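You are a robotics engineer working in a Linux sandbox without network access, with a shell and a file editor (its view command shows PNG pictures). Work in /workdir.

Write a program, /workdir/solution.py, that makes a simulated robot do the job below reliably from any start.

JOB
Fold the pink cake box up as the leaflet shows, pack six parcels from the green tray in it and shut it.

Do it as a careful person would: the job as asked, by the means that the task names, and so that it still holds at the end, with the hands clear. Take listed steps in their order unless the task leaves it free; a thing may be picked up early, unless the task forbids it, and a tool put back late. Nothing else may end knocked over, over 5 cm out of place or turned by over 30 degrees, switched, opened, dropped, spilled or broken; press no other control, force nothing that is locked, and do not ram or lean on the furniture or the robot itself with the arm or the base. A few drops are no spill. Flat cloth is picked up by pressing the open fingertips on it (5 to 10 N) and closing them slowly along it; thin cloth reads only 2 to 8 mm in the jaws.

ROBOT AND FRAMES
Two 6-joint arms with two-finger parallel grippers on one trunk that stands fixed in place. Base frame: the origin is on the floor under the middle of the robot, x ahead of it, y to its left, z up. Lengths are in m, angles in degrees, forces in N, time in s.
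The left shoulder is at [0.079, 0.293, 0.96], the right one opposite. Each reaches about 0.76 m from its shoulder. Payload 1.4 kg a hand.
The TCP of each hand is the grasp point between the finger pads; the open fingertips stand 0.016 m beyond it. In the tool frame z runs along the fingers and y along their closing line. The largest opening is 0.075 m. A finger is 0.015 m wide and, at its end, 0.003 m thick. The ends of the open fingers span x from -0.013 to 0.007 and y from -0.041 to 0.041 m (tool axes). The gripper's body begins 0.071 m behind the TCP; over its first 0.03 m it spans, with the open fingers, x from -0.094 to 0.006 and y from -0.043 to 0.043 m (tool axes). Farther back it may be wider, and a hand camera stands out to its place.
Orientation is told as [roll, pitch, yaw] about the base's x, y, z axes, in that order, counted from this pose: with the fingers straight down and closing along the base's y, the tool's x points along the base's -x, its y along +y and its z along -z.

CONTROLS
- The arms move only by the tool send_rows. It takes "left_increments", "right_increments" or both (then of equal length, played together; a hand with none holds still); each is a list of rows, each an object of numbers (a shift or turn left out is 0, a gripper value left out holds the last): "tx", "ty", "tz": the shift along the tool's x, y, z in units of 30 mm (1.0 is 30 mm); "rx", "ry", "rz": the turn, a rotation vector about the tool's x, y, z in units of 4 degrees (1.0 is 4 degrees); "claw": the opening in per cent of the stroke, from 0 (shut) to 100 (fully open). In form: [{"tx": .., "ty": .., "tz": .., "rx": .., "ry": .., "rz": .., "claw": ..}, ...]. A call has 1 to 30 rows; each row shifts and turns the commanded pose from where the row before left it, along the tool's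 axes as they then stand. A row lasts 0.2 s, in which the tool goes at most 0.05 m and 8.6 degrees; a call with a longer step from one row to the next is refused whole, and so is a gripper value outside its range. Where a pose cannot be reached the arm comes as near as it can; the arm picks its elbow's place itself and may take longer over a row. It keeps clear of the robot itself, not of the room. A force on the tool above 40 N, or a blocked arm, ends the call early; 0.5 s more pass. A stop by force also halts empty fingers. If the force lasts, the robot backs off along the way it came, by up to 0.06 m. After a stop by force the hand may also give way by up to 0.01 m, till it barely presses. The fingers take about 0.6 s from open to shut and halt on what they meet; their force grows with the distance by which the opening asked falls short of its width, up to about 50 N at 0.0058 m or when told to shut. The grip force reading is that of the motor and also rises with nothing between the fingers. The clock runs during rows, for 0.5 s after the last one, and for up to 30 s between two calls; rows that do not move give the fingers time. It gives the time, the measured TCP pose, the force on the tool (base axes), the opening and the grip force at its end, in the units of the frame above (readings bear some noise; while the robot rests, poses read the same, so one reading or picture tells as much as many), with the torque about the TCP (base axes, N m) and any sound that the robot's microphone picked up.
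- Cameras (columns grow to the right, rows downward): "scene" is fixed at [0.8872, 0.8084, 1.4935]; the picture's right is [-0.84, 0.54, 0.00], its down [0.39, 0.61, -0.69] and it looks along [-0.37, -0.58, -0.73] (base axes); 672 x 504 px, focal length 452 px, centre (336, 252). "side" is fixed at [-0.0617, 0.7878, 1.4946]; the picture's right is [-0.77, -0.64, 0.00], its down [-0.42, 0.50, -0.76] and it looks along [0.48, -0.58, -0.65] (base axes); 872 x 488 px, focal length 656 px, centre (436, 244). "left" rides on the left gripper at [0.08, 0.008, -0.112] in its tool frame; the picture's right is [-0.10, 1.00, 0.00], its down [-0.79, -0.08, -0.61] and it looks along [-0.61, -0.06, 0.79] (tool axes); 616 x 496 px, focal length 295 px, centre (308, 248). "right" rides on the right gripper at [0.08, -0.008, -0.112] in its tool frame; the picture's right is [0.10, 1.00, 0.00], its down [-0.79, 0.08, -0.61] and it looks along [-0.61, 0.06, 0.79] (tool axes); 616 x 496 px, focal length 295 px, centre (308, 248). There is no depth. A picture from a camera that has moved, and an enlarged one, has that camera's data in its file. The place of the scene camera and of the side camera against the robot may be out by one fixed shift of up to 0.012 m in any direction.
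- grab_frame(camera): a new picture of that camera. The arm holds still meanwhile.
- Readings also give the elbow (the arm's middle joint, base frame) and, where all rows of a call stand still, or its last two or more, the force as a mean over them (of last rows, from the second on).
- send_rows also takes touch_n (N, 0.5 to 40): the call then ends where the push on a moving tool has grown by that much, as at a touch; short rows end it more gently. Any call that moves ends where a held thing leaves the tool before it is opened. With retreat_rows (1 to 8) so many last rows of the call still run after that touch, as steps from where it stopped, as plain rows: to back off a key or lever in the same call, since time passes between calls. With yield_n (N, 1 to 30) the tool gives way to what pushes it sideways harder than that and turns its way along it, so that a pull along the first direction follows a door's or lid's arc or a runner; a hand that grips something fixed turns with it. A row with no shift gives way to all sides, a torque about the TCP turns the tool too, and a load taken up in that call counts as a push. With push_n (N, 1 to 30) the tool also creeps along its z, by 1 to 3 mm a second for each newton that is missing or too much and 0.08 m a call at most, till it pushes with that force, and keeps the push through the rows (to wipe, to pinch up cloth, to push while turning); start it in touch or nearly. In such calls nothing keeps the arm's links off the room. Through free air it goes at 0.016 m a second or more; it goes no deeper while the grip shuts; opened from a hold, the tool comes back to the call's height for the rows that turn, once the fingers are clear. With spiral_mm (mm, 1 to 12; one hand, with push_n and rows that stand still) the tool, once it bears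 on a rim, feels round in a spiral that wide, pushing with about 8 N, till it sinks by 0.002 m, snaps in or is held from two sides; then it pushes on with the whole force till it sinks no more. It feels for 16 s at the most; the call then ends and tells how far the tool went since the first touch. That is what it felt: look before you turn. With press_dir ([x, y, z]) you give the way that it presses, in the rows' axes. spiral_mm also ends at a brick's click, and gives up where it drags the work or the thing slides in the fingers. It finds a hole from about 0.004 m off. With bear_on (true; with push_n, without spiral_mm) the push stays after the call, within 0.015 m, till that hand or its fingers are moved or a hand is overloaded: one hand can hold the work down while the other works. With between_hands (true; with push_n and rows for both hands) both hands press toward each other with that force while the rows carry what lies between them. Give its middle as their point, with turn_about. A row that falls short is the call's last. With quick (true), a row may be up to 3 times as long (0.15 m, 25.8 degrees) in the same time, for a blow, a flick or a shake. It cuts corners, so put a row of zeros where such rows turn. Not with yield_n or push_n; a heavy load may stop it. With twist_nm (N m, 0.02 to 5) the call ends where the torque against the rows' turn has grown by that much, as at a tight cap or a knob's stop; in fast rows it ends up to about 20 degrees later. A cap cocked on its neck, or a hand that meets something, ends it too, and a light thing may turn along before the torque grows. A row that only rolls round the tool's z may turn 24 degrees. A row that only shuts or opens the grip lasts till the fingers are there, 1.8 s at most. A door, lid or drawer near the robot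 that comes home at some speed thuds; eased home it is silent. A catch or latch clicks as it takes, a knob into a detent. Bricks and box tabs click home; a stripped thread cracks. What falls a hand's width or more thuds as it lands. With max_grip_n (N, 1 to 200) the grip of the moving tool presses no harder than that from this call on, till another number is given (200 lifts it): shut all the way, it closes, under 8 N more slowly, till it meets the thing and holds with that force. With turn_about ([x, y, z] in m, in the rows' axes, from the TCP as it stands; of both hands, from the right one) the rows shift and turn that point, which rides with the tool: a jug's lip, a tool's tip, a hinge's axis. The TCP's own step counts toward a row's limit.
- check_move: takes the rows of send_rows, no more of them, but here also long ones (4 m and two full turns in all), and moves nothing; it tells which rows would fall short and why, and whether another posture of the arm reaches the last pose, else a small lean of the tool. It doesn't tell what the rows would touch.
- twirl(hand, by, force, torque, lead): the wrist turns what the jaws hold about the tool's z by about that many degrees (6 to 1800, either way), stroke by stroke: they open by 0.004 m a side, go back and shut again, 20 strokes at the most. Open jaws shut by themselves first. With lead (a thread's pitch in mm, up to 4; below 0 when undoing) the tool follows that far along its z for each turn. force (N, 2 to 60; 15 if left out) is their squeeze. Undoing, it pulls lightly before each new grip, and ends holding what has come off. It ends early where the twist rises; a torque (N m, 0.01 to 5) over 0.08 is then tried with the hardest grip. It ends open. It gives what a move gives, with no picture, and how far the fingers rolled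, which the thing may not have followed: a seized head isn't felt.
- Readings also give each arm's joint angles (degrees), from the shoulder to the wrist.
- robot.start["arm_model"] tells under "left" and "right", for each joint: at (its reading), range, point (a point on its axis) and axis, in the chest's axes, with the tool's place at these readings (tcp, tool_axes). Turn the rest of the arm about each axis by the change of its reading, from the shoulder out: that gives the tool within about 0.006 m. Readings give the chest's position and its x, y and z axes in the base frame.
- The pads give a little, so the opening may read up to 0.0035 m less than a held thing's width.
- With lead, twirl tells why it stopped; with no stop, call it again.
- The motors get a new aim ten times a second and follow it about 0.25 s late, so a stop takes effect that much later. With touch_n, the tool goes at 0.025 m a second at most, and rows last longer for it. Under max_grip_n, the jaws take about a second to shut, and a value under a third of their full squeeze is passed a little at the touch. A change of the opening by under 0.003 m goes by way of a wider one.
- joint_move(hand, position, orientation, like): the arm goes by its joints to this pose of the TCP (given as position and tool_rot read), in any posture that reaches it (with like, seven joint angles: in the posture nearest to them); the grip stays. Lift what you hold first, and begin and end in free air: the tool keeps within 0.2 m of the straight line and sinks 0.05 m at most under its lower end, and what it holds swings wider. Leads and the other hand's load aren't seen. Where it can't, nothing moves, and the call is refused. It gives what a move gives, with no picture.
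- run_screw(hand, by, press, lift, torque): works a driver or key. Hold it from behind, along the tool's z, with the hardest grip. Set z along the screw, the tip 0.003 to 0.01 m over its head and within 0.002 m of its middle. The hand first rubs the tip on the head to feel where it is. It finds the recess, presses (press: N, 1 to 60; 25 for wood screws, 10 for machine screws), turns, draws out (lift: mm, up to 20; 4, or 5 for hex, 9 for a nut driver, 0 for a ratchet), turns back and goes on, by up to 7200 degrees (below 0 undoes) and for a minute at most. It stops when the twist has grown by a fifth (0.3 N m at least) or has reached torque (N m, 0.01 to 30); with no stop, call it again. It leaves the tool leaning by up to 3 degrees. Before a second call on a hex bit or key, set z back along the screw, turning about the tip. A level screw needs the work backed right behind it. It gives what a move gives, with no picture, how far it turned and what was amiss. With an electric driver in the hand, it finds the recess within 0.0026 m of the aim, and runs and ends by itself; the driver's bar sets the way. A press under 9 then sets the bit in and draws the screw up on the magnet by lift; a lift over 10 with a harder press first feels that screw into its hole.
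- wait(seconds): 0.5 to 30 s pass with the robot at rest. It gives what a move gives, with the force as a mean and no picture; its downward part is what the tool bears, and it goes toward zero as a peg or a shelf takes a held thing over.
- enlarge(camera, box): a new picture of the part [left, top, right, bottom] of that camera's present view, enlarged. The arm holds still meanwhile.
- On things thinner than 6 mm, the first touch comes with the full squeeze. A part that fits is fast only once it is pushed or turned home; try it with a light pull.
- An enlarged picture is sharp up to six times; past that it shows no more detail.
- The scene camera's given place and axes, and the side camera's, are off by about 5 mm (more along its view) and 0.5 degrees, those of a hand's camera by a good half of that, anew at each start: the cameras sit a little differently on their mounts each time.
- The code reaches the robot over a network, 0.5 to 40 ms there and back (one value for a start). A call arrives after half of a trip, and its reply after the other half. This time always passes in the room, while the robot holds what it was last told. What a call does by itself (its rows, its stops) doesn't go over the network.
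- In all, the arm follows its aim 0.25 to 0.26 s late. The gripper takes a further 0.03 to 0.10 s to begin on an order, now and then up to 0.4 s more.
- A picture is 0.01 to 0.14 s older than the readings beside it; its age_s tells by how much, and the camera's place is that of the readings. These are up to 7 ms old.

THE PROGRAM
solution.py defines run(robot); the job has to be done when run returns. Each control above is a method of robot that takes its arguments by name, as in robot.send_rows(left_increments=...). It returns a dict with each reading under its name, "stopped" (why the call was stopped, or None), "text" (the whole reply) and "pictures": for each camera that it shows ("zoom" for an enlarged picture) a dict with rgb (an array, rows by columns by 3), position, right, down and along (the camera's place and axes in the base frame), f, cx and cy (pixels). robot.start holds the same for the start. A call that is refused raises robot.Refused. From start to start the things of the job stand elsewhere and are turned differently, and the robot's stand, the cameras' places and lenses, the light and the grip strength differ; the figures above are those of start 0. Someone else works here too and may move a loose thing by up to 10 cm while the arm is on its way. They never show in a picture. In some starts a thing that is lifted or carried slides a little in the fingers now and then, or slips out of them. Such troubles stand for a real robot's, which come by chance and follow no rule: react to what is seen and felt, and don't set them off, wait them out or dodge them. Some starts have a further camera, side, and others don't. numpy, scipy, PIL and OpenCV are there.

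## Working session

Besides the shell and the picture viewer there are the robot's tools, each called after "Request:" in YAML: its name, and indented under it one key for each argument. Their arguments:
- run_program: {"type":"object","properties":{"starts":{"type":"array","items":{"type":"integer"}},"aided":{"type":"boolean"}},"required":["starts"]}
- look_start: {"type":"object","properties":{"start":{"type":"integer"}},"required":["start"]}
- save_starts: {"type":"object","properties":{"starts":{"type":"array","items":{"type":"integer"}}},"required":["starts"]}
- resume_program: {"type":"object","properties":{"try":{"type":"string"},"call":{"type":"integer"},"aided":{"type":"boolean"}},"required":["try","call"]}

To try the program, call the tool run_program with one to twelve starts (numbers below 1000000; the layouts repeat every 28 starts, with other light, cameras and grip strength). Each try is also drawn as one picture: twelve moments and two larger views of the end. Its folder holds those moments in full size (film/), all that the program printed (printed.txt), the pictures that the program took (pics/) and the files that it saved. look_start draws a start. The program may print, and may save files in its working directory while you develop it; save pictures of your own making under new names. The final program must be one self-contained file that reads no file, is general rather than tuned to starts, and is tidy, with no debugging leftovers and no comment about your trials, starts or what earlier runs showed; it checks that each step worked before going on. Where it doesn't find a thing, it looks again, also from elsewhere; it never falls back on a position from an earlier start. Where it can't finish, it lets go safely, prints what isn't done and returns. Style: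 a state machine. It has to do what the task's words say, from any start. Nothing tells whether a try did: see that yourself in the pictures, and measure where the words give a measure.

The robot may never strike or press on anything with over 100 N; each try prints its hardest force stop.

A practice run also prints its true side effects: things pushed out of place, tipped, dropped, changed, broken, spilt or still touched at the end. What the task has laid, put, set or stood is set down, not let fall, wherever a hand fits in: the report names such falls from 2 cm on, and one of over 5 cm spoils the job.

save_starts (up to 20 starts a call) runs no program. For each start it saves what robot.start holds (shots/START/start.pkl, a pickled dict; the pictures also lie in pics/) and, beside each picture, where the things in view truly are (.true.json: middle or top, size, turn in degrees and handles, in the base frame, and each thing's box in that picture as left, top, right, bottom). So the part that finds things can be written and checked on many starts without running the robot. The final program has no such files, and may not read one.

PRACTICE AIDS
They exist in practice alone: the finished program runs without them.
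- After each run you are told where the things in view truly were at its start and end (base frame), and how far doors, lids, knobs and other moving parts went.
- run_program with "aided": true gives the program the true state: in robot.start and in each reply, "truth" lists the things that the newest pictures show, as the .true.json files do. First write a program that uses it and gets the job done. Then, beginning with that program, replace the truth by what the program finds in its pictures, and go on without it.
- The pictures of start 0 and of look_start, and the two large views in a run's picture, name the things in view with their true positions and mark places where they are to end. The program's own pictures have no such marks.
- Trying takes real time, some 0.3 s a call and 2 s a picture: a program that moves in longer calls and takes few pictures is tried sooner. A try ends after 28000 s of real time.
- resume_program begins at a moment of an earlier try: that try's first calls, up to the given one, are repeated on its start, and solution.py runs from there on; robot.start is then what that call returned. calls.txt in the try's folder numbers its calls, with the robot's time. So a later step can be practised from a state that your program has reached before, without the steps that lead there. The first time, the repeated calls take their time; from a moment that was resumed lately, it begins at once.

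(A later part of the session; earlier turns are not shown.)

```bash
cd /workdir && cat src/7_folds.py
```

```text
# ---------------------------------------------------------------- folding a flap with one hand
WIDE = 0.074
PIN = 23
# For each flap that lies flat at first: its length, and the stretch of its hinge that has a straight edge.
FLAPS = {'near': (0.04905, -0.068, 0.068), 'far': (0.04905, -0.068, 0.068),
         'near wing': (0.041, 0.199, 0.263), 'far wing': (0.041, -0.263, -0.199),
         'tuck': (0.04, -0.06, 0.06), 'inner': (0.0457, -0.024, 0.024)}


def fold_for(rest):
    """How far a crease must be folded, and held, to spring back to this angle."""
    return (rest + 6.2) / 0.648


class Section:
    """The plane across a crease, in which a hand with its jaws across that crease works.

    Points are (outward, up) from the hinge; with a tilt above 0 the fingers point outward. The hand may also be
    pitched along the hinge, and flipped. Its inner finger is the one on the parent panel's side.
    """

    def __init__(self, world, hinge, hand, offset, pitch, flip):
        parent, point, out, _ = PANELS[hinge]
        fold, shift = world.frames()[parent]
        self.hinge, self.hand, self.offset, self.pitch, self.flip = hinge, hand, offset, pitch, flip
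        self.out = unit((fold @ out) * [1, 1, 0])
        self.along = cross(self.out, UP)
        self.origin = fold @ point + shift + offset * self.along
        self.origin[2] = TABLE + CARD / 2
        self.upright = about(self.out, pitch) @ np.column_stack([-flip * self.along, flip * self.out, -UP])
        self.corner = 0. if pitch == 0 else 0.005 if self.upright[2, 0] < 0 else -0.006

    def inner_tip(self, opening):
        return np.array([self.corner, -self.flip * opening / 2, FINGERTIP])

    def pose(self, point, tilt, opening):
        """The pose that puts the inner fingertip at this point."""
        tool = about(self.along, tilt) @ self.upright
        return self.origin + point[0] * self.out + point[1] * UP - tool @ self.inner_tip(opening), tool

    def press(self, force, opening, outer_share=0., inward=0.1):
        return -force * (UP + inward * self.out), self.inner_tip((opening + CARD) * (1 - 2 * outer_share))


def foothold(inset, tilt):
    """Where the inner fingertip stands on the parent panel."""
    return np.array([-inset, CARD / 2 + 0.003 * max(0, ray(tilt)[1])])


def nip_span(length, angle, tilt, inset):
    """The opening at which the outer finger bears on the flap, and how far up that finger the flap's edge lies."""
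    foot, outside = foothold(inset, tilt), ray(angle - 90)
    edge = length * ray(angle) + CARD / 2 * outside - foot
    opening = edge @ ray(tilt) if angle < 90 + tilt else (CARD / 2 - foot @ outside) / (ray(tilt) @ outside)
    return opening, edge @ ray(tilt + 90)


def plan_nip(world, hinge, inset, wanted):
    """The handiest section across the crease, and how far the hand can tilt in it."""
    _, first, last = FLAPS[hinge]
    tilts, options = np.linspace(-4, wanted, 12), []
    for offset, pitch, flip in product(np.linspace(first, last, 5), (0, 12, -12, 24, -24), (1, -1)):
        section = Section(world, hinge, 'left', offset, pitch, flip)
        tcps, tools = map(np.array, zip(*(section.pose(foothold(inset, t), t, 0.065) for t in tilts)))
        joints, slack = world.arms['left'].reach(tcps, tools)
        free = (slack > 5) & (np.abs(joints - joints[0]).max(1) < 2.5)
        if free[tilts < 25].all():
            free[1:] &= world.room_for('left', tcps[1:], tools[1:], 0.065, carried_by([hinge])) > 0
            count = int(np.cumprod(free).sum())
            if count and tilts[count - 1] > 22:
                worth = (tilts[count - 1] - 0.3 * abs(pitch) + 0.4 * min(slack[:count].min(), 20)
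                         - 80 * abs(offset - (first + last) / 2))
                options.append((worth, section, tilts[count - 1]))
    if not options:
        raise Trouble(f'the {hinge} flap is out of reach')
    return max(options, key=lambda option: option[0])[1:]


def nip(mover, hinge, goal):
    """Pin the parent panel with one fingertip, and fold the flap farther with the other.

    The edge of a low flap cannot slide on the finger, so the hand tilts about the pinning fingertip and carries it
    up; a flap that stands at 40 degrees or more is folded on by the jaws. From flat, it takes three nips or so.
    """
    length, start = FLAPS[hinge][0], max(mover.world.angles[hinge], 0)
    flat, steep = start < 8, start > 36
    inset = min(0.9 * length, WIDE - 0.005 - length * ray(start)[0])
    section, most = plan_nip(mover.world, hinge, inset, 36 if flat else 40 if steep else 52)
    hand, arm = section.hand, mover.arms[section.hand]
    span, depth = nip_span(length, start, 0, inset)
    lean, share = (-2.8, 0.2) if flat else (0., 0.)
    print('nip',hinge,'s %.0f p %d f %d inset %.0f t %.0f'%(section.offset*1e3,section.pitch,section.flip,inset*1e3,most))

    def carried(tilt):
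        """The opening with the edge still as far up the finger as at first."""
        return inset * ray(tilt)[0] + np.sqrt(max(length ** 2 - (max(depth, 0) + inset * ray(tilt)[1]) ** 2, 0))

    def over(height, opening=WIDE):
        return section.pose(foothold(inset, 0) + [0, height], lean, opening)

    edge = length * ray(start)[1]
    mover.travel(hand, over(edge + 0.012), WIDE)
    mover.settle(hand, over(edge + 0.008), 0.0012, 2)
    descent = [over(height) for height in np.linspace(edge + 0.008, 0.003, int(edge / 0.012) + 2)[1:]]
    mover.follow(hand, descent + [over(0)] * 3, None,
                 [section.press(force, WIDE, share, 0) for force in [0] * (len(descent) + 1) + [5, 10]])
    trace(mover, section, 'touch')
    tilts = np.linspace(0, most, int(most / 4.5) + 2)
    if steep:
        upright = nip_span(length, min(goal, 90), 0, inset)[0] - 0.001
        openings = np.linspace(WIDE, upright, 5)[1:]
        mover.follow(hand, [over(0, held(openings, k)) for k in range(5)], openings,
                     [section.press(16, opening) for opening in openings])
        trace(mover, section, 'shut')
        angles = np.r_[np.linspace(90, 100, len(tilts)), np.linspace(100, goal, 9)[1:]]
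        tilts = np.r_[tilts, [most] * 8]
        spans = np.array([nip_span(length, min(angle, goal), tilt, inset)[0] for angle, tilt in zip(angles, tilts)])
        for part in np.array_split(np.arange(len(tilts)), 3):
            mover.follow(hand, [section.pose(foothold(inset, tilts[k]), tilts[k], spans[k]) for k in part], spans[part] - 0.0015,
                         [section.press(PIN, spans[k]) for k in part])
            trace(mover, section, '%.0f/%.0f' % (tilts[part[-1]], spans[part[-1]] * 1e3))
    else:
        mover.follow(hand, [over(0, span - 0.001)] * 5, [span - 0.016],
                     [section.press(force, span, share) for force in (13, 13, 13, 16, 19)], max_grip_n=9)
        trace(mover, section, 'shut')
        spans = np.array([carried(tilt) for tilt in tilts]) + arm.opening - span
        for part in np.array_split(np.arange(len(tilts)), 1 if flat else 2):
            mover.follow(hand, [section.pose(foothold(inset, tilts[k]), tilts[k], spans[k]) for k in part],
                         [spans[part[-1]] - 0.007], [section.press(PIN, spans[k]) for k in part], max_grip_n=13 if flat else 7)
            trace(mover, section, '%.0f/%.0f' % (tilts[part[-1]], spans[part[-1]] * 1e3))
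    if not flat:
        mover.rest(6 if steep else 3)
        trace(mover, section, 'held')
    openings = np.linspace(arm.opening, WIDE, int((WIDE - arm.opening) / 0.016) + 2)[1:]
    tilts = np.linspace(most, 10, int(most / 8) + 2)[1:]
    mover.follow(hand, [section.pose(foothold(inset, most), most, o) for o in openings]
                 + [section.pose(foothold(inset, t) + [0, 0.003 * k], t, WIDE) for k, t in enumerate(tilts)]
                 + [section.pose([-inset, height], 10, WIDE) for height in (0.035, 0.065)],
                 openings, [section.press(PIN * part, o, 0, 0) for part, o in [(0.6, o) for o in openings]
                            + [(0.3, WIDE), (0, WIDE)]], max_grip_n=200)
    return section


# ---------------------------------------------------------------- folding with both hands
def lowest_tip(tool):
    """The corner of the shut fingertips that comes down first."""
    return mm(*(np.clip(-tool[2, :2] * 12, -1, 1) * [5.5, 2.5]), 16)


def plan_pin(world, hand, spots, other):
    """The pose in which the shut fingers best hold the card down at one of these spots of the box."""
    away = unit(world.box_place - world.arms[hand].points[0])[:2]
    motions = []
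    for spot in spots:
        point = np.r_[world.in_room(spot)[:2], TABLE + CARD]
        motions += [(0.3 * cost, [point + 0.004 * UP - tool @ lowest_tip(tool)], [tool])
                    for cost, tool in stances(25 * away, (0, 14, 28), range(-180, 180, 20))]
    for berth in (0.03, 0.008):
        if motion := handiest(world, hand, motions, 0, 0.003, other=other, berth=berth):
            return motion[1][0] - 0.004 * UP, motion[2][0]
    return None


def pin(mover, hand, pose, force):
    mover.travel(hand, raised(pose, 0.015), 0.)
    mover.follow(hand, [raised(pose, 0.007), raised(pose, 0.002)] + [pose] * 3, None,
                 [(-part * force * UP, lowest_tip(pose[1])) for part in (0, 0, 0.2, 0.6, 1)])


def unpin(mover, hand, pose, force):
    mover.follow(hand, [pose] * 2 + [raised(pose, height) for height in (0.005, 0.02, 0.04)], None,
                 [(-part * force * UP, lowest_tip(pose[1])) for part in (0.5, 0)])


def ear_grip(world, ear, angle, flip, pitch, lead=0):
    """The pose in which the jaws hold the upper edge of an ear of an upright wall, or stand askew by a lead."""
    wall, hinge, out, outline = PANELS[ear]
    fold, shift = world.frames({wall: 91, ear: angle})[ear]
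    along = unit((world.frames({wall: 91, ear: angle + lead})[ear][0] @ out) * [1, 1, 0])
    tool = about(cross(along, UP), pitch) @ np.column_stack([flip * along, flip * cross(along, UP), -UP])
    return fold @ (hinge + 0.045 * out + [0.127 * np.sign(outline[0, 0]), 0, 0]) + shift - tool @ TIP, tool


def ear_limit(flip, pitch):
    """The angle of an ear at which the finger that holds it meets the wall."""
    reach = 0.038 - 0.017 * np.tan(np.radians(pitch + (41 if flip > 0 else 0)))
    return 175 - np.degrees(np.arctan2(0.0075, reach))


def plan_ear(world, ear, start, goal):
    """The grip that turns an ear the farthest: its flip, pitch and lead, and the angle that it gets to."""
    for most in np.arange(goal, start + 60, -12):
        motions = []
        for flip, pitch, lead in product((1, -1), (0, 10, -10, 20, -20), (0, 12, 24)):
            end = min(most, ear_limit(flip, pitch))
            poses = [ear_grip(world, ear, angle, flip, pitch) for angle in np.linspace(start + lead, end, 6)]
            tcps, tools = map(np.array, zip(ear_grip(world, ear, start, flip, pitch, lead), *poses))
            motions.append((0.3 * abs(pitch) + 0.5 * lead + most - end, tcps, tools, flip, pitch, lead, end))
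        motion = handiest(world, 'left', motions, 0.004, 0, ignore=[ear, PANELS[ear][0]], other=[])
        if motion:
            return motion[3:]
    return None


def turn_ear(mover, ear):
    """Pinch an ear and turn it about its crease, past the right angle and back; the other hand holds the box."""
    world, arm, start = mover.world, mover.arms['left'], mover.world.angles[ear]
    plan = plan_ear(world, ear, start, 157)
    if plan is None:
        raise Trouble(f'the {ear} is out of reach')
    flip, pitch, lead, end = plan
    rest = min(89, 0.565 * (end - 13.5) + 10)
    out, back = ([ear_grip(world, ear, angle, flip, pitch) for angle in np.linspace(a, b, int(abs(b - a) / 8) + 2)]
                 for a, b in ((start + lead, end), (end, rest)))
    first = ear_grip(world, ear, start, flip, pitch, lead)
    swept = [block for pose in out[::3] + out[-1:] for block in arm.blocks(arm.reach(*pose)[0], 0.03)]
    anchor = plan_pin(world, 'right', [mm(x, -165, 0) for x in (-62, 0, 62)], swept)
    if anchor is None:
        raise Trouble('the right hand cannot hold the box down')
    print(ear, plan, world.in_box(anchor[0]).round(3), anchor[1][:, 2].round(2))
    mover.travel('left', raised(first, 0.04), 0.032 + lead / 2000)
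    pin(mover, 'right', anchor, 14)
    mover.settle('left', raised(first, 0.035), 0.002, 2)
    mover.follow('left', [raised(first, height) for height in (0.022, 0.01, 0, 0)])
    mover.follow('left', [between(first, out[0], share) for share in (0.3, 0.6, 1, 1)], 0.)

    mover.follow('left', out + out[-1:] * 18 + back + back[-1:])

    mover.follow('left', back[-1:] * 3 + [raised(back[-1], height) for height in (0.01, 0.03, 0.05)], 0.024)
    unpin(mover, 'right', anchor, 14)
    world.expect(ear, rest - 2, 4)


# ---------------------------------------------------------------- the front wall
CREASE_MOMENT = 0.19


def lifting_steps():
    """The outer finger goes under the raised edge of the inner wall and carries the whole front up.

    Each step is the inner fingertip's place, the tilt, the opening, the force, and the share of the outer finger.
    """
    def step(tip, force=(0, 0)):
        return tip - 0.045 * ray(-28), -28, 0.045, np.array(force, float), 1.

    steps = [step(mm(*tip)) for tip in ((116, 28), (110, 14), (107, 6), (106, 2.5), (106, 2))]
    steps += [step(mm(out, 2), (-push, 0)) for out, push in ((100, 1), (95, 2), (93, 3), (93, 3))]
    for angle in np.r_[3, 6, 10:95:6]:
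        force = 2 * ray(angle + 90) - np.interp(angle, [30, 70], [3, 0]) * ray(angle)
        steps.append(step(np.interp(angle, [40, 90], [0.093, 0.084]) * ray(angle), force))
    return steps + steps[-1:] * 8 + [step(mm(*tip)) for tip in ((20, 86), (45, 80), (70, 75), (88, 82), (95, 100))]


def rolling_steps(tilt):
    """The inner finger pushes the front up and rolls the inner wall over, while the outer one backs the wall.

    It bears close to the rim, so that the rim folds ahead of the inner crease.
    """
    top, radius = np.array([0, 0.0491]), 0.027
    steps = [(np.array([out, up]), tilt, 0., np.zeros(2), 0.) for out, up in ((0.1, 0.085), (0.1, 0.055))]
    for angle in range(36, 90, 9):
        steps.append(((top[1] + radius) * ray(angle) + 0.0045 * ray(angle - 90), tilt, 0., 2.5 * ray(angle + 90), 0.))
    for angle in np.r_[90:187:8, 186, 186]:
        tip = top + radius * ray(angle) + np.interp(angle, [90, 180], [0.0045, CARD / 2]) * ray(angle - 90)
        backing = np.interp(angle, [90, 114, 162, 186], [0.006, 0.02, 0.02, 0.008])
        force = np.array([np.interp(angle, [130, 186], [-4, -2]), 7 * ray(angle)[0]])
        steps.append((tip, tilt, (backing - tip[0]) / ray(tilt)[0], force, 0.))
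    return steps


def combing_steps(tilt):
    """Astride the front wall, the inner finger takes the inner wall down and the jaws shut it against the wall."""
    steps = [(mm(-35, up), tilt, 0.056, np.array([-press / 4, -press]), 0.) for up, press in ((75, 0), (58, 0), (47, 0), (40, 2), (35, 4), (35, 4))]
    steps += [(mm(-35, 34), part * tilt, 0.054, np.array([-1, -4]), 0.) for part in (0.7, 0.35, 0)]
    return steps + [(mm(out, up), 0, (backing - out) / 1000, np.array([0, -press]), 0.) for out, up, backing, press in (
        (-35, 31, 12, 4), (-35, 29, 6, 4), (-35, 27, 2, 4), (-34, 23, 2, 4), (-31, 18, 2, 3), (-27, 14, 2, 3),
        (-23, 12, 2, 2), (-19, 10, 2, 2), (-15, 9, 2, 2), (-11, 8, 2, 2), (-8, 8, 2, 2))]


def section_way(section, steps):
    """The poses, openings and pushes of these steps."""
    return ([section.pose(tip, tilt, opening) for tip, tilt, opening, _, _ in steps], [step[2] for step in steps],
            [(force[0] * section.out + force[1] * UP, section.inner_tip(opening * (1 - 2 * share)))
             for _, _, opening, force, share in steps])


class Stroke:
    """A hand's steps in a section across the front wall, and how well they suit the arm."""

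    def __init__(self, world, hand, steps, offset, pitch, flip):
        self.world, self.hand, self.steps = world, hand, steps
        self.section = Section(world, 'front', hand, offset, pitch, flip)
        self.poses, self.openings, self.pushes = section_way(self.section, steps)
        self.tcps, self.tools = map(np.array, zip(*self.poses))
        self.joints, slack = world.arms[hand].reach(self.tcps, self.tools)
        self.slack = slack.min() if np.ptp(self.joints, axis=0).max() < 2.5 else -1
        self.worth = min(self.slack, 20) - 0.3 * abs(pitch)

    def room(self, part=slice(None), other=()):
        ignore = carried_by(['front']) | {'near front ear', 'far front ear'}
        return self.world.room_for(self.hand, self.tcps[part] + 0.004 * UP, self.tools[part], self.openings[part][-1],
                                   ignore, other=other).min()

    def swept(self, part=slice(None, None, 3)):
        arm = self.world.arms[self.hand]
        return [block for joints, opening in zip(self.joints[part], self.openings[part]) for block in arm.blocks(joints, opening)]

    def run(self, mover, part):
        stopped = mover.follow(self.hand, self.poses[part], self.openings[part], self.pushes[part])
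        trace(mover, self.section)
        return stopped

    def begin(self, mover):
        mover.travel(self.hand, self.poses[0], self.openings[0])
        mover.settle(self.hand, self.poses[0], 0.0012, 2)


def strokes(world, hand, ways, offsets, pitches):
    """The strokes that a hand can make, the handiest first."""
    found = [Stroke(world, hand, *choice) for choice in product(ways, offsets, pitches, (-1, 1))]
    return sorted((stroke for stroke in found if stroke.slack > 4 and stroke.room() > 0), key=lambda stroke: -stroke.worth)


def floor_pin(world, stroke):
    return plan_pin(world, 'left', [mm(x, 30, 0) for x in (0, -30, 30)], stroke.swept() + stroke.swept(slice(-1, None)))


def plan_lift(world):
    for lift in strokes(world, 'right', [lifting_steps()], (0, -0.02, 0.02), range(-40, 41, 8))[:4]:
        if anchor := floor_pin(world, lift):
            return lift, anchor
    return None


def plan_roll(world):
    """How the right hand rolls the front over, how the left one takes over from it, and where it first pins the floor."""
    rolls = strokes(world, 'right', [rolling_steps(tilt) for tilt in (-32, -42)], (0.068, -0.068), range(-24, 37, 12))
    combs = strokes(world, 'left', [combing_steps(tilt) for tilt in (14, 26)], (-0.06, -0.04, 0.04, 0.06), range(-24, 37, 12))
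    pairs = [(roll.worth + comb.worth - 1000 * max(0.02 - room, 0), roll, comb)
             for roll in rolls for holding in [roll.swept(slice(-1, None))] for comb in combs
             if roll.section.offset * comb.section.offset < 0 and (room := comb.room(slice(0, 6, 2), holding)) > 0]
    for _, roll, comb in sorted(pairs, key=lambda pair: -pair[0])[:4]:
        if anchor := floor_pin(world, roll):
            return roll, comb, anchor
    return None


def lift_front(mover):
    lift, anchor = plan_lift(mover.world)
    pin(mover, 'left', anchor, 20)
    lift.begin(mover)
    for part in (slice(0, 5), slice(5, 9), slice(9, 14), slice(14, 20), slice(20, 34), slice(34, None)):
        lift.run(mover, part)
    unpin(mover, 'left', anchor, 20)
    mover.world.expect('front', 50, 6)


def roll_front(mover):
    world = mover.world
    roll, comb, anchor = plan_roll(world)
    print(*[(c.section.offset, c.section.pitch, c.section.flip, c.steps[0][1]) for c in (roll, comb)], world.in_box(anchor[0]).round(3), anchor[1][:, 2].round(2))
    pin(mover, 'left', anchor, 22)
    roll.begin(mover)
    for part in (slice(1, 12), slice(12, 16), slice(16, 19), slice(19, None)):
        roll.run(mover, part)
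    for hinge, angle in (('front', 90), ('rim', 90), ('inner', 15)):
        world.expect(hinge, angle, 5)
    unpin(mover, 'left', anchor, 22); trace(mover, roll.section, 'unpinned')
    comb.begin(mover)
    comb.run(mover, slice(1, 6))
    tip, tilt, opening = roll.steps[-1][:3]
    mover.follow('right', [roll.section.pose(tip + mm(*shift), tilt, opening) for shift in ((2, 8), (10, 25), (30, 45), (60, 65), (95, 80))])
    trace(mover, comb.section, 'away')
    checkpoint(mover, 'mid', (comb.section.offset, comb.section.pitch, comb.section.flip))
    for part in (slice(6, 9), slice(9, 12), slice(12, 15), slice(15, 17), slice(17, None)):
        comb.run(mover, part)
    return comb.section
```

```bash
cd /workdir && cat src/8_lid.py src/9_parcels.py; for f in e15 e16 e17 e18 e19 e20 e21 e22; do echo "#### $f"; cat dev/$f.py; done
```

```text
# ---------------------------------------------------------------- the lid
LID_FLEX = 12
TUCK = 79


def backed(pose, distance):
    return pose[0] - distance * pose[1][:, 2], pose[1]


def tuck_grip(world, angle, rest, offset, pitch, flip, tuck=TUCK):
    """The pose in which the jaws hold the edge of the tuck while the back wall is bent from its rest to this angle."""
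    fold, shift = world.frames({'back': angle, 'lid': min(0.8 * (angle - rest), LID_FLEX), 'tuck': tuck})['tuck']
    across, outward, face = fold.T
    tool = about(face, pitch) @ np.column_stack([-flip * across, -flip * face, -outward])
    return fold @ mm(offset, 320, 0) + shift - tool @ TIP, tool


def plan_tuck_lift(world):
    """The grip on the tuck with which to lift the lid off the table, and the angle that it gets to."""
    start = world.angles['back']
    for end in (46, 40, 35):
        motions = [(0.2 * abs(grip[1]), *map(np.array, zip(*(tuck_grip(world, angle, start, *grip) for angle in (start, end / 2, end)))), grip)
                   for grip in product((0, -35), range(-10, 41, 10), (1, -1))]
        motions = [motion for motion in motions
                   if world.room_for('left', motion[1][:1], motion[2][:1], 0.02, ['tuck'], other=[]) > 0]
        if motions and (motion := handiest(world, 'left', motions, 0.004, 0, ignore=carried_by(['back']), other=[])):
            return motion[3], end
    return None


def lift_lid(mover, grip, end):
    start, rest = mover.world.angles['back'], 0.6 * (end - 12)
    way = [tuck_grip(mover.world, angle, start, *grip) for angle in np.linspace(start, end, 14)]
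    back = [tuck_grip(mover.world, angle, rest, *grip) for angle in np.linspace(end, rest, 9)]
    easing = [tuck_grip(mover.world, start, start, *grip, tuck) for tuck in np.linspace(mover.world.angles['tuck'], TUCK - 3, 6)]
    mover.travel('left', backed(easing[0], 0.04), 0.026)
    mover.settle('left', backed(easing[0], 0.035), 0.0015, 2)
    mover.follow('left', [backed(easing[0], distance) for distance in (0.022, 0.01, 0, 0)])
    mover.follow('left', easing[:1] * 3 + easing + easing[-1:] * 2, 0.); print(tang(mover.robot))
    mover.world.expect('tuck', TUCK, 3)
    mover.follow('left', way + way[-1:] * 16); print(tang(mover.robot))
    mover.follow('left', back + back[-1:]); print(tang(mover.robot))
    mover.follow('left', back[-1:] * 3 + [backed(back[-1], distance) for distance in (0.01, 0.03, 0.05)], 0.024)
    mover.world.expect('back', rest, 4)


def behind_lid(world, back, lid, inset, gap=0.0045):
    """The point off the lid's outer face, so far in from its end."""
    fold, shift = world.frames({'back': back, 'lid': lid})['lid']
    return fold @ [0, 0.298 - inset, -gap] + shift


def raising_points(world):
    """The way of a fingertip that comes in under the end of the lid and pushes the back wall upright."""
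    rest = world.angles['back'] + 0.77 * world.angles['lid']
    low = max(rest - 11, 3.5)
    points = [behind_lid(world, angle, 0, inset) for angle, inset in ((rest, -0.05), (low, -0.03), (low, -0.005), (low, 0.012))]
    return points + [behind_lid(world, angle, np.clip(0.5 * (angle - rest), 0, LID_FLEX), np.interp(angle, [rest, 90], [0.018, 0.03]))
                     for angle in np.linspace(low, 91, int((91 - low) / 4.5) + 1)[1:]]


def shutting_points(world):
    """From there on, the fingertip slides toward the lid's crease at first, which holds the box down."""
    return [behind_lid(world, 90, angle, np.interp(angle, [12, 40, 75], [0.03, 0.046, 0.03])) for angle in np.r_[18:70:6, 72:91:3]]


def plan_push(world, points, **scene):
    """The handiest poses in which the shut fingers, coming from behind the lid, pass through these points."""
    lean = -32 * world.box_axes[:2, 1] + 12 * unit(world.box_place - world.arms['left'].points[0])[:2]
    points, some = np.array(points), np.linspace(0, len(points) - 1, 7).round().astype(int)
    motions = [(0.4 * cost, points[some] - tool @ TIP, [tool] * len(some)) for cost, tool in stances(lean, (0, 10, 20))]
    motion = handiest(world, 'left', motions, 0, 0.003, ignore=list(PANELS), **scene)
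    return motion and [(point - motion[2][0] @ TIP, motion[2][0]) for point in points]


def raise_back(mover):
    world, arm = mover.world, mover.arms['left']
    grip, end = plan_tuck_lift(world)
    swept = [block for angle in (0, end / 2, end) for block in arm.blocks(arm.reach(*tuck_grip(world, angle, 0, *grip))[0], 0.03)]
    lid = [(shift + fold @ mm(0, 217, 20), fold, mm(92, 81, 22)) for fold, shift in [world.frames({'back': 92, 'lid': 14})['lid']]]
    anchor = plan_pin(world, 'right', [mm(x, y, 0) for y in (0, -25) for x in (0, -40, 40)], swept + lid)
    print(grip, end, world.in_box(anchor[0]).round(3), anchor[1][:, 2].round(2))
    pin(mover, 'right', anchor, 14)
    lift_lid(mover, grip, end); print(tang(mover.robot))
    poses = plan_push(world, raising_points(world)); print(poses[0][1].T.round(2).tolist())
    mover.travel('left', poses[0], 0.)
    for part in np.array_split(np.arange(1, len(poses)), 4):
        mover.follow('left', [poses[k] for k in part]); print(tang(mover.robot))
    mover.rest(8); print(tang(mover.robot))
    mover.follow('left', poses[:8:-1]); print(tang(mover.robot))
    world.expect('back', 52, 6)
    unpin(mover, 'right', anchor, 14)


def lid_block(world, back, lid):
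    fold, shift = world.frames({'back': back, 'lid': lid})['lid']
    return shift + fold @ mm(0, 217, 20), fold, mm(92, 81, 22)


def plan_stop(world, other):
    """The pose in which the shut fingers of the right hand keep the box from sliding off ahead of the lid."""
    point = world.in_room(mm(0, -93, 30))
    lean = 40 * world.box_axes[:2, 1] + 10 * unit(world.box_place - world.arms['right'].points[0])[:2]
    motions = [(0.3 * cost, [point - tool @ TIP], [tool]) for cost, tool in stances(lean, (0, 10, 20))]
    motion = handiest(world, 'right', motions, 0, 0.002, other=other)
    return motion and (motion[1][0], motion[2][0])


# ---------------------------------------------------------------- the parcels
PARCEL = mm(64, 36, 19)
PADS = mm(0, 0, 9)
SPOTS = [mm(x, y, 0) for y in (43, -27) for x in (54, 0, -54)]


def parcel_block(place, yaw):
    return np.array([*place[:2], TABLE + 0.0035 + PARCEL[2] / 2]), about(UP, yaw), PARCEL / 2


def handiest_hold(world, hand, place, yaw, pitch, shift, opening):
    """The best pose with the jaws across a parcel that lies so, off its middle by a shift; with its cost."""
    motions = []
    for heading, roll in product((yaw, yaw + 180), (0, 10, -10, 20, -20)):
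        tool = about(UP, heading) @ about([1, 0, 0], roll) @ about([0, 1, 0], -pitch) @ FINGERS_DOWN
        tcp = np.r_[place[:2] - shift * ray(heading), TABLE + 0.0145 + 0.02 * abs(ray(roll)[1])] - tool @ PADS
        motions.append((0.6 * abs(roll), [tcp, tcp + 0.07 * UP], [tool] * 2))
    motion = handiest(world, hand, motions, opening, 0.004, other=[])
    if motion:
        slack = world.arms[hand].reach(np.array(motion[1]), np.array(motion[2]))[1].min()
        return motion[0] + max(15 - slack, 0) + 0.1 * abs(pitch), pitch, (motion[1][0], motion[2][0])
    return None


def plan_carry(world, hand, parcel, goal):
    """The poses in which a hand takes up a parcel and sets it down, or None; the parcel may pivot a little."""
    for shift in (0, 0.018):
        takes, puts = ([hold for pitch in range(-24, 49, 12) if (hold := handiest_hold(world, hand, *lie, pitch, shift, opening))]
                       for lie, opening in ((parcel, 0.056), (goal, 0.044)))
        pairs = [(take[0] + put[0] + 0.5 * abs(take[1] - put[1]), take[2], put[2])
                 for take, put in product(takes, puts) if abs(take[1] - put[1]) < 30]
        if pairs:
            return min(pairs, key=lambda pair: pair[0])[1:]
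    return None


def carry(mover, hand, take, put):
    mover.travel(hand, raised(take, 0.035), 0.058)
    mover.settle(hand, raised(take, 0.03), 0.0015, 2)
    mover.follow(hand, [raised(take, height) for height in (0.018, 0.008, 0, 0)])
    mover.grip(hand, 0., max_grip_n=20); show(mover, hand, 'grip')
    if (mover.arms[hand].opening < 0.03 or mover.follow(hand, [raised(take, height) for height in (0.005, 0.02, 0.04, 0.065)], carrying=True)
            or mover.travel(hand, raised(put, 0.065), carrying=True)):
        return False
    mover.follow(hand, [raised(put, height) for height in (0.05, 0.035, 0.025, 0.025)], carrying=True)
    mover.settle(hand, raised(put, 0.025), 0.0015, 2)
    mover.follow(hand, [raised(put, height) for height in (0.015, 0.007, 0.001, -0.002, -0.002)], carrying=True); show(mover, hand, 'put')
    mover.grip(hand, 0.046, max_grip_n=200)
    mover.follow(hand, [raised(put, height) for height in (0.005, 0.02, 0.04, 0.065)])
    return True
#### e15
def experiment(m,extra):
    w=m.world
    if extra is None:
        for ear in ('far back ear','near back ear','near front ear','far front ear'): w.expect(ear,-20 if 'far' in ear else -10,3)
        w.expect('near',88,1); w.expect('far',90,1)
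        for ear in ('near front ear','far front ear','far back ear','near back ear'):
            while w.angles[ear]<80:
                turn_ear(m,ear); print('=>',now(m,ear),now(m,PANELS[ear][0]),boxtruth(m),m.reply['time']); park(m,'right')
        checkpoint(m,'ears',0); extra=0
    if extra==0:
        m.travel('left',hp(w,(0,-60,100),-90),0.); m.rest(); look(m,'left'); c=nip(m,'inner',50); w.expect('inner',14,5)
        m.travel('left',hp(w,(0,-60,100),-90),0.); m.rest(); look(m,'left',{'inner':(0,30)}); checkpoint(m,'nipped')
        lift_front(m); checkpoint(m,'lifted',1); extra=1
    if extra==1: c,anchor=roll_front(m)
    else:
        off,pitch,flip,anchor=extra; c=Section(w,'front','right',off,pitch,flip)
    def go(tag,steps,claw=None,**o):
        P,O,F=section_way(c,[(np.array(t)/1e3,ti,op/1e3,np.array(f,float),0.5) for t,ti,op,f in steps])
        m.follow('right',P,O if claw is None else claw,F,**o); trace(m,c,tag); print('      L',m.arms['left'].force,boxtruth(m))
    go('sq',[((-23,14),4,24,(-1,0)),((-19,14),4,20,(-1,3))],[0.018])
    go('sq',[((-16,14),4,18,(-1,5)),((-13,14),3,15,(-1,5))],[0.011])
    go('sq',[((-10,14),2,12,(-1,5)),((-8,14),1,9.6,(-1,5))],[0.006])
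    go('down',[((-8,14),1,9.6,(-1,0)),((-8,14),1,9.6,(-1,-5))],[0.006])
    go('ease',[((-8,14),1,9.6,(-1,-5))]*3,[0.0095])
    go('open',[((-20,14),0,30,(0,0))]*3,max_grip_n=200)
    go('up',[((-20,z),0,30,(0,0)) for z in (25,40,60,80)])
    unpin(m,'left',anchor,25)
    park(m,'right'); m.travel('left',hp(w,(0,0,90),-90),0.); m.rest(); SHOTS.append(picture(m,'left').rgb); print(tang(m.robot))
    checkpoint(m,'front'); snap(m,'front')
#### e16
def experiment(m,extra):
    w=m.world
    for hinge in ('far','near'):
        w.expect(hinge,84,3); goal=fold_for(93)
        for k in range(3):
            c=nip(m,hinge,goal)
            for u in (-.07,-.04,-.1):
                p=c.pose([u,.085],10,0)
                if m.arms['left'].reach(*p)[1]<3: continue
                m.travel('left',p,0.); m.rest()
                for e in carried_by([hinge])-{hinge}: w.expect(e,w.angles[e],3)
                look(m,'left',{hinge:(70,110)}); SHOTS.append(LOOKS[-1]['pic']['rgb'])
            a=now(m,hinge) or w.angles[hinge]
            if a>90.5: break
            goal+=(93-a)/.648
    checkpoint(m,'sides')
#### e17
def experiment(m,extra):
    w=m.world
    if extra==0:
        w.expect('far front ear',-6,3); park(m,'right')
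        turn_ear(m,'far front ear'); print('=>',now(m,'far front ear'),now(m,'far'),boxtruth(m)); park(m,'right')
        m.travel('left',hp(w,(0,-60,100),-90),0.); m.rest(); look(m,'left'); checkpoint(m,'ears',0.5); extra=0.5
    if extra==0.5:
        c=nip(m,'inner',50); w.expect('inner',14,5)
        m.travel('left',hp(w,(0,-60,100),-90),0.); m.rest(); look(m,'left',{'inner':(0,30)})
        lift_front(m); checkpoint(m,'lifted',1); extra=1
    c=roll_front(m)
    def go(tag,steps,claw=None,**o):
        P,O,F=section_way(c,[(np.array(t)/1e3,ti,op/1e3,np.array(f,float),0.5) for t,ti,op,f in steps])
        m.follow('left',P,O if claw is None else claw,F,**o); trace(m,c,tag)
    go('sq',[((-8,8),0,9.6,(0,-2))]*3,[0.006])
    go('ease',[((-8,8),0,9.6,(0,-2))]*3,[0.0105])
    go('down',[((-8,6),0,9.6,(0,-3)),((-8,4),0,9.6,(0,-3))],[0.0105])
    go('sq',[((-8,4),0,9.6,(0,-2))]*3,[0.004])
    go('open',[((-20,10),0,36,(0,0))]*3,max_grip_n=200)
    go('up',[((-20,z),0,36,(0,0)) for z in (25,40,60,80)])
    park(m,'right'); m.travel('left',hp(w,(0,0,90),-90),0.); m.rest(); SHOTS.append(picture(m,'left').rgb); print(tang(m.robot))
    checkpoint(m,'front'); snap(m,'front')
#### e18
def experiment(m,extra):
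    w=m.world; m.realign('right'); print(m.reply['text'][:300])
    def st(out,up,back,f=(0,0),T=0): return (mm(out,up),T,float(back-out)/1000,np.array(f,float),0.)
    steps=[st(-37,34,25,(0,-4),T) for T in (19,12,6,0)]+[st(-35,31,20,(0,-4)),st(-35,29,10,(0,-4)),st(-34,26,3,(0,-4)),st(-32,22,2,(0,-3)),st(-27,18,2,(0,-2)),st(-22,16,2),st(-17,16,1.5),st(-12,16.5,0.5),st(-8,17,-1),st(-8,17,-3.5),st(-8,17,-3.5)]
    comb=Stroke(w,'left',steps,*extra); c=comb.section
    for part in (slice(0,4),slice(4,7),slice(7,10),slice(10,12),slice(12,None)): comb.run(m,part)
    m.follow('left',[comb.poses[-1]]*3,[.0087]); trace(m,c,'ease')
    checkpoint(m,'squeezed',extra)
    a=w.arms['left']; p,R=a.pose; d=(p+R@mm(0,0,6)-c.origin)@c.out+0.0033
    yaw=np.degrees(angle_about(UP,c.out,c.flip*R[:,1])); print('shift',d*1e3,yaw,boxtruth(m))
    w.state[BOX][3:]=c.origin+d*c.out+about(UP,yaw)@(w.box_place-c.origin); w.state[BOX][2]+=np.radians(yaw); print(w.box_place*1e3,np.degrees(w.state[BOX][2]))
    ps=lambda T:[(mm(-10,up),T,0.,np.array([0,-f],float),0.) for up,f in ((75,0),(66,0),(60,0),(56,0),(53,5),(53,10),(52,15),(52,20),(52,25))]
    press=max(strokes(w,'right',[ps(-45),ps(-55)],(-0.068,-0.05),range(-24,37,12)),key=lambda s:min(s.room(other=a.blocks()),.015)*1000+s.worth)
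    print(press.section.offset,press.section.pitch,press.steps[0][1],press.room(other=a.blocks()))
    press.begin(m)
    press.run(m,slice(1,4))
    for k in range(4,9): press.run(m,slice(k,k+1))
    trace(m,c,'L')
    for g in (.0035,.0092,.005,.0097):
        if now(m,'rim')>80: break
        m.follow('left',[comb.poses[-1]]*5,[g]); trace(m,c,'grip %.4f'%g)
    snap(m,'press',at=(0,-0.08,0.03),half=.12)
    m.follow('right',press.poses[:4][::-1]); trace(m,press.section,'off')
    P=[c.pose(mm(*t),0,o) for t,o in (((-14,20),.034),((-22,22),.05),((-30,24),.066),((-34,26),.074),((-34,26),.074),((-34,45),.074),((-34,65),.074),((-34,90),.074))]
    park(m,'right')
    m.follow('left',P[:5],[.034,.05,.066,.074],max_grip_n=200); trace(m,c,'open')
    m.follow('left',P[5:]); trace(m,c,'up')
    m.travel('left',hp(w,(0,0,90),-90),0.); m.rest(); SHOTS.append(picture(m,'left').rgb); print(tang(m.robot))
    checkpoint(m,'front'); snap(m,'front')
#### e19
def experiment(m,extra):
    w=m.world
    for h,a in (('front',89.5),('rim',84),('inner',95.5)): w.expect(h,a,1)
    w.box_may_move(.02,3); look(m,'left',d=.03)
    m.travel('left',hp(w,(0,200,90),0),0.); m.rest(); look(m,'left')
    for h,rest in (('near wing',86),('far wing',86),('tuck',95)):
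        fold(m,h,rest,4); checkpoint(m,h)
    snap(m,'wings',at=(0,0.15,0))
#### e20
def ptruth(m): return [(np.array(t['centre']),t['yaw']) for t in m.robot.truth or [] if t['name']=='parcel']
def experiment(m,extra):
    w=m.world; w.expect('back',41,2)
    P=[(np.array([x-.004,y]),a) for x,y,a in ((.474,-.32,89),(.481,-.227,82),(.396,-.315,84),(.403,-.221,91),(.318,-.309,88),(.325,-.215,83))]
    if extra==1:
        w.blocks.clear()
        for k,p in enumerate(P): w.blocks[k]=parcel_block(*p)
        for k,spot in zip((3,5,0,2,4,1),SPOTS[1:]+SPOTS[:1]):
            del w.blocks[k]; goal=(w.in_room(spot),np.degrees(w.state[BOX][2])+90)
            for _ in range(3):
                plan=plan_carry(w,'right',P[k],goal)
                if not plan or carry(m,'right',*plan): break
                m.grip('right',.058,max_grip_n=200); m.rest(); c,y=min(ptruth(m),key=lambda p:np.linalg.norm(p[0][:2]-P[k][0]) if k<9 else 0); P[k]=(c[:2]-[.004,0],y); print('again',P[k])
            w.blocks[k]=parcel_block(*goal)
        park(m,'right'); snap(m,'packed',at=(0,.05,.05)); checkpoint(m,'packed',2)
    n=len(raising_points(w)); poses=plan_push(w,raising_points(w)+shutting_points(w)); print(poses[0][1].T.round(2).tolist())
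    m.travel('left',poses[0],0.)
    for part in np.array_split(np.arange(1,len(poses)),9):
        m.follow('left',[poses[k] for k in part]); print(part[-1]-n,tang(m.robot))
        if 0<part[-1]-n<12: snap(m,'')
    snap(m,'down',half=.15)
    m.follow('left',poses[-1:]*8,None,[(-6*UP,TIP)]); show(m,'left'); m.rest(8); print(tang(m.robot))
    m.follow('left',[raised(poses[-1],z) for z in (0,.005,.01,.02,.04,.07,.1,.13)]); m.rest(2); snap(m,'off',half=.15)
#### e21
def experiment(m,extra):
    w=m.world; a=w.arms['left']; w.state[BOX][4]-=0.004
    n=len(raising_points(w)); poses=plan_push(w,raising_points(w)+shutting_points(w)); R=poses[0][1]
    stop=plan_stop(w,[lid_block(w,90,x) for x in (30,45,60)]+[b for p in poses[n::4]+poses[-1:] for b in a.blocks(a.reach(*p)[0],0)]); S=stop[1]
    off=(stop[0]-0.02*w.box_axes[:,1],stop[1]); m.travel('right',off,0.); m.follow('right',[between(off,stop,k) for k in(.4,.8,1,1)]); m.settle('right',stop,.002,2)
    m.travel('left',poses[0],0.)
    L=lambda x:(behind_lid(w,90,x,.035)-R@TIP,R); G=lambda y,z:(w.in_room(mm(0,y,z))-S@TIP,S)
    m.follow('left',poses[1:n+8]+[L(66)]*2); print(tang(m.robot))
    m.follow('right',[G(*p) for p in((-100,35),(-102,55),(-98,75),(-88,86),(-80,86),(-74,86),(-70,86),(-70,86))]); print(tang(m.robot)); show(m,'right')
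    for xs in ((68,70,72),(74,76),(78,80)):
        m.play({'left':m.way_through('left',[L(x) for x in xs]),'right':m.way_through('right',[G(np.interp(x,[66,79],[-70,-76]),np.interp(x,[66,79],[86,60])) for x in xs])}); print(tang(m.robot)); show(m,'right')
    snap(m,'in',half=.15)
    m.follow('right',[G(*p) for p in((-85,62),(-100,66),(-120,75),(-145,90))]); print(tang(m.robot))
    for xs in ((82,84,86),(88,90,90)): m.follow('left',[L(x) for x in xs]); print(tang(m.robot)); show(m,'left')
    snap(m,'down',half=.15)
    m.follow('left',[L(90)]*8,None,[(-8*UP,TIP)]); show(m,'left'); m.rest(8); print(tang(m.robot))
    m.follow('left',[raised(L(90),z) for z in (0,.005,.01,.02,.04,.07,.1,.13)]); m.rest(2); snap(m,'off',half=.15); m.rest(20); print(tang(m.robot))
#### e22
def ptruth(m): return [(np.array(t['centre']),t['yaw']) for t in m.robot.truth or [] if t['name']=='parcel']
def shut(m):
    w=m.world; a=w.arms['left']
    n=len(raising_points(w)); poses=plan_push(w,raising_points(w)+shutting_points(w)); R=poses[0][1]
    stop=plan_stop(w,[lid_block(w,90,x) for x in (30,45,60)]+[b for p in poses[n::4]+poses[-1:] for b in a.blocks(a.reach(*p)[0],0)]); S=stop[1]
    off=(stop[0]-0.02*w.box_axes[:,1],stop[1]); m.travel('right',off,0.); m.follow('right',[between(off,stop,k) for k in(.4,.8,1,1)]); m.settle('right',stop,.002,2)
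    w.state[BOX][3:]-=0.004*w.box_axes[:,1]; poses=plan_push(w,raising_points(w)+shutting_points(w)); R=poses[0][1]
    m.travel('left',poses[0],0.)
    L=lambda x:(behind_lid(w,90,x,.035)-R@TIP,R); G=lambda y,z:(w.in_room(mm(0,y,z))-S@TIP,S)
    for part in (poses[1:n],poses[n:n+3],poses[n+3:n+6],poses[n+6:n+8]+[L(66)]*2): m.follow('left',part); print(tang(m.robot))
    snap(m,'66',half=.15)
    m.follow('right',[G(*p) for p in((-100,35),(-102,55),(-98,75),(-88,86),(-80,86),(-74,86),(-70,86),(-70,86))]); print(tang(m.robot)); show(m,'right')
    for xs in ((68,70,72,74,76),(78,80,81)):
        m.play({'left':m.way_through('left',[L(x) for x in xs]),'right':m.way_through('right',[G(np.interp(x,[66,79],[-70,-76]),np.interp(x,[66,79],[86,60])) for x in xs])}); print(tang(m.robot)); show(m,'right')
    m.follow('right',[G(*p) for p in((-85,62),(-100,66),(-120,75),(-145,90))])
    m.follow('left',[L(x) for x in (82,84,86,88,90,90)]); print(tang(m.robot)); show(m,'left')
    m.follow('left',[L(90)]*8,None,[(-6*UP,TIP)]); show(m,'left'); m.rest(10); print(tang(m.robot))
    m.follow('left',[raised(L(90),z) for z in (0,.005,.01,.02,.04,.07,.1,.13)]); m.rest(2); snap(m,'off',half=.15); m.rest(30); print(tang(m.robot))
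def experiment(m,extra):
    w=m.world; w.blocks.clear()
    if extra is None:
        SHOTS.clear(); raise_back(m); w.expect('back',41,2); park(m,'left')
        P=[(np.array([x-.004,y]),a) for x,y,a in ((.474,-.32,89),(.481,-.227,82),(.396,-.315,84),(.403,-.221,91),(.318,-.309,88),(.325,-.215,83))]
        for k,p in enumerate(P): w.blocks[k]=parcel_block(*p)
        for k,spot in zip((3,5,0,2),SPOTS[1:]):
            del w.blocks[k]; goal=(w.in_room(spot+mm(0,4,0)),np.degrees(w.state[BOX][2])+90)
            plan=plan_carry(w,'right',P[k],goal)
            if plan and not carry(m,'right',*plan): m.grip('right',.058,max_grip_n=200)
            w.blocks[k]=parcel_block(*goal)
        park(m,'right'); checkpoint(m,'packed',2)
    shut(m)
```

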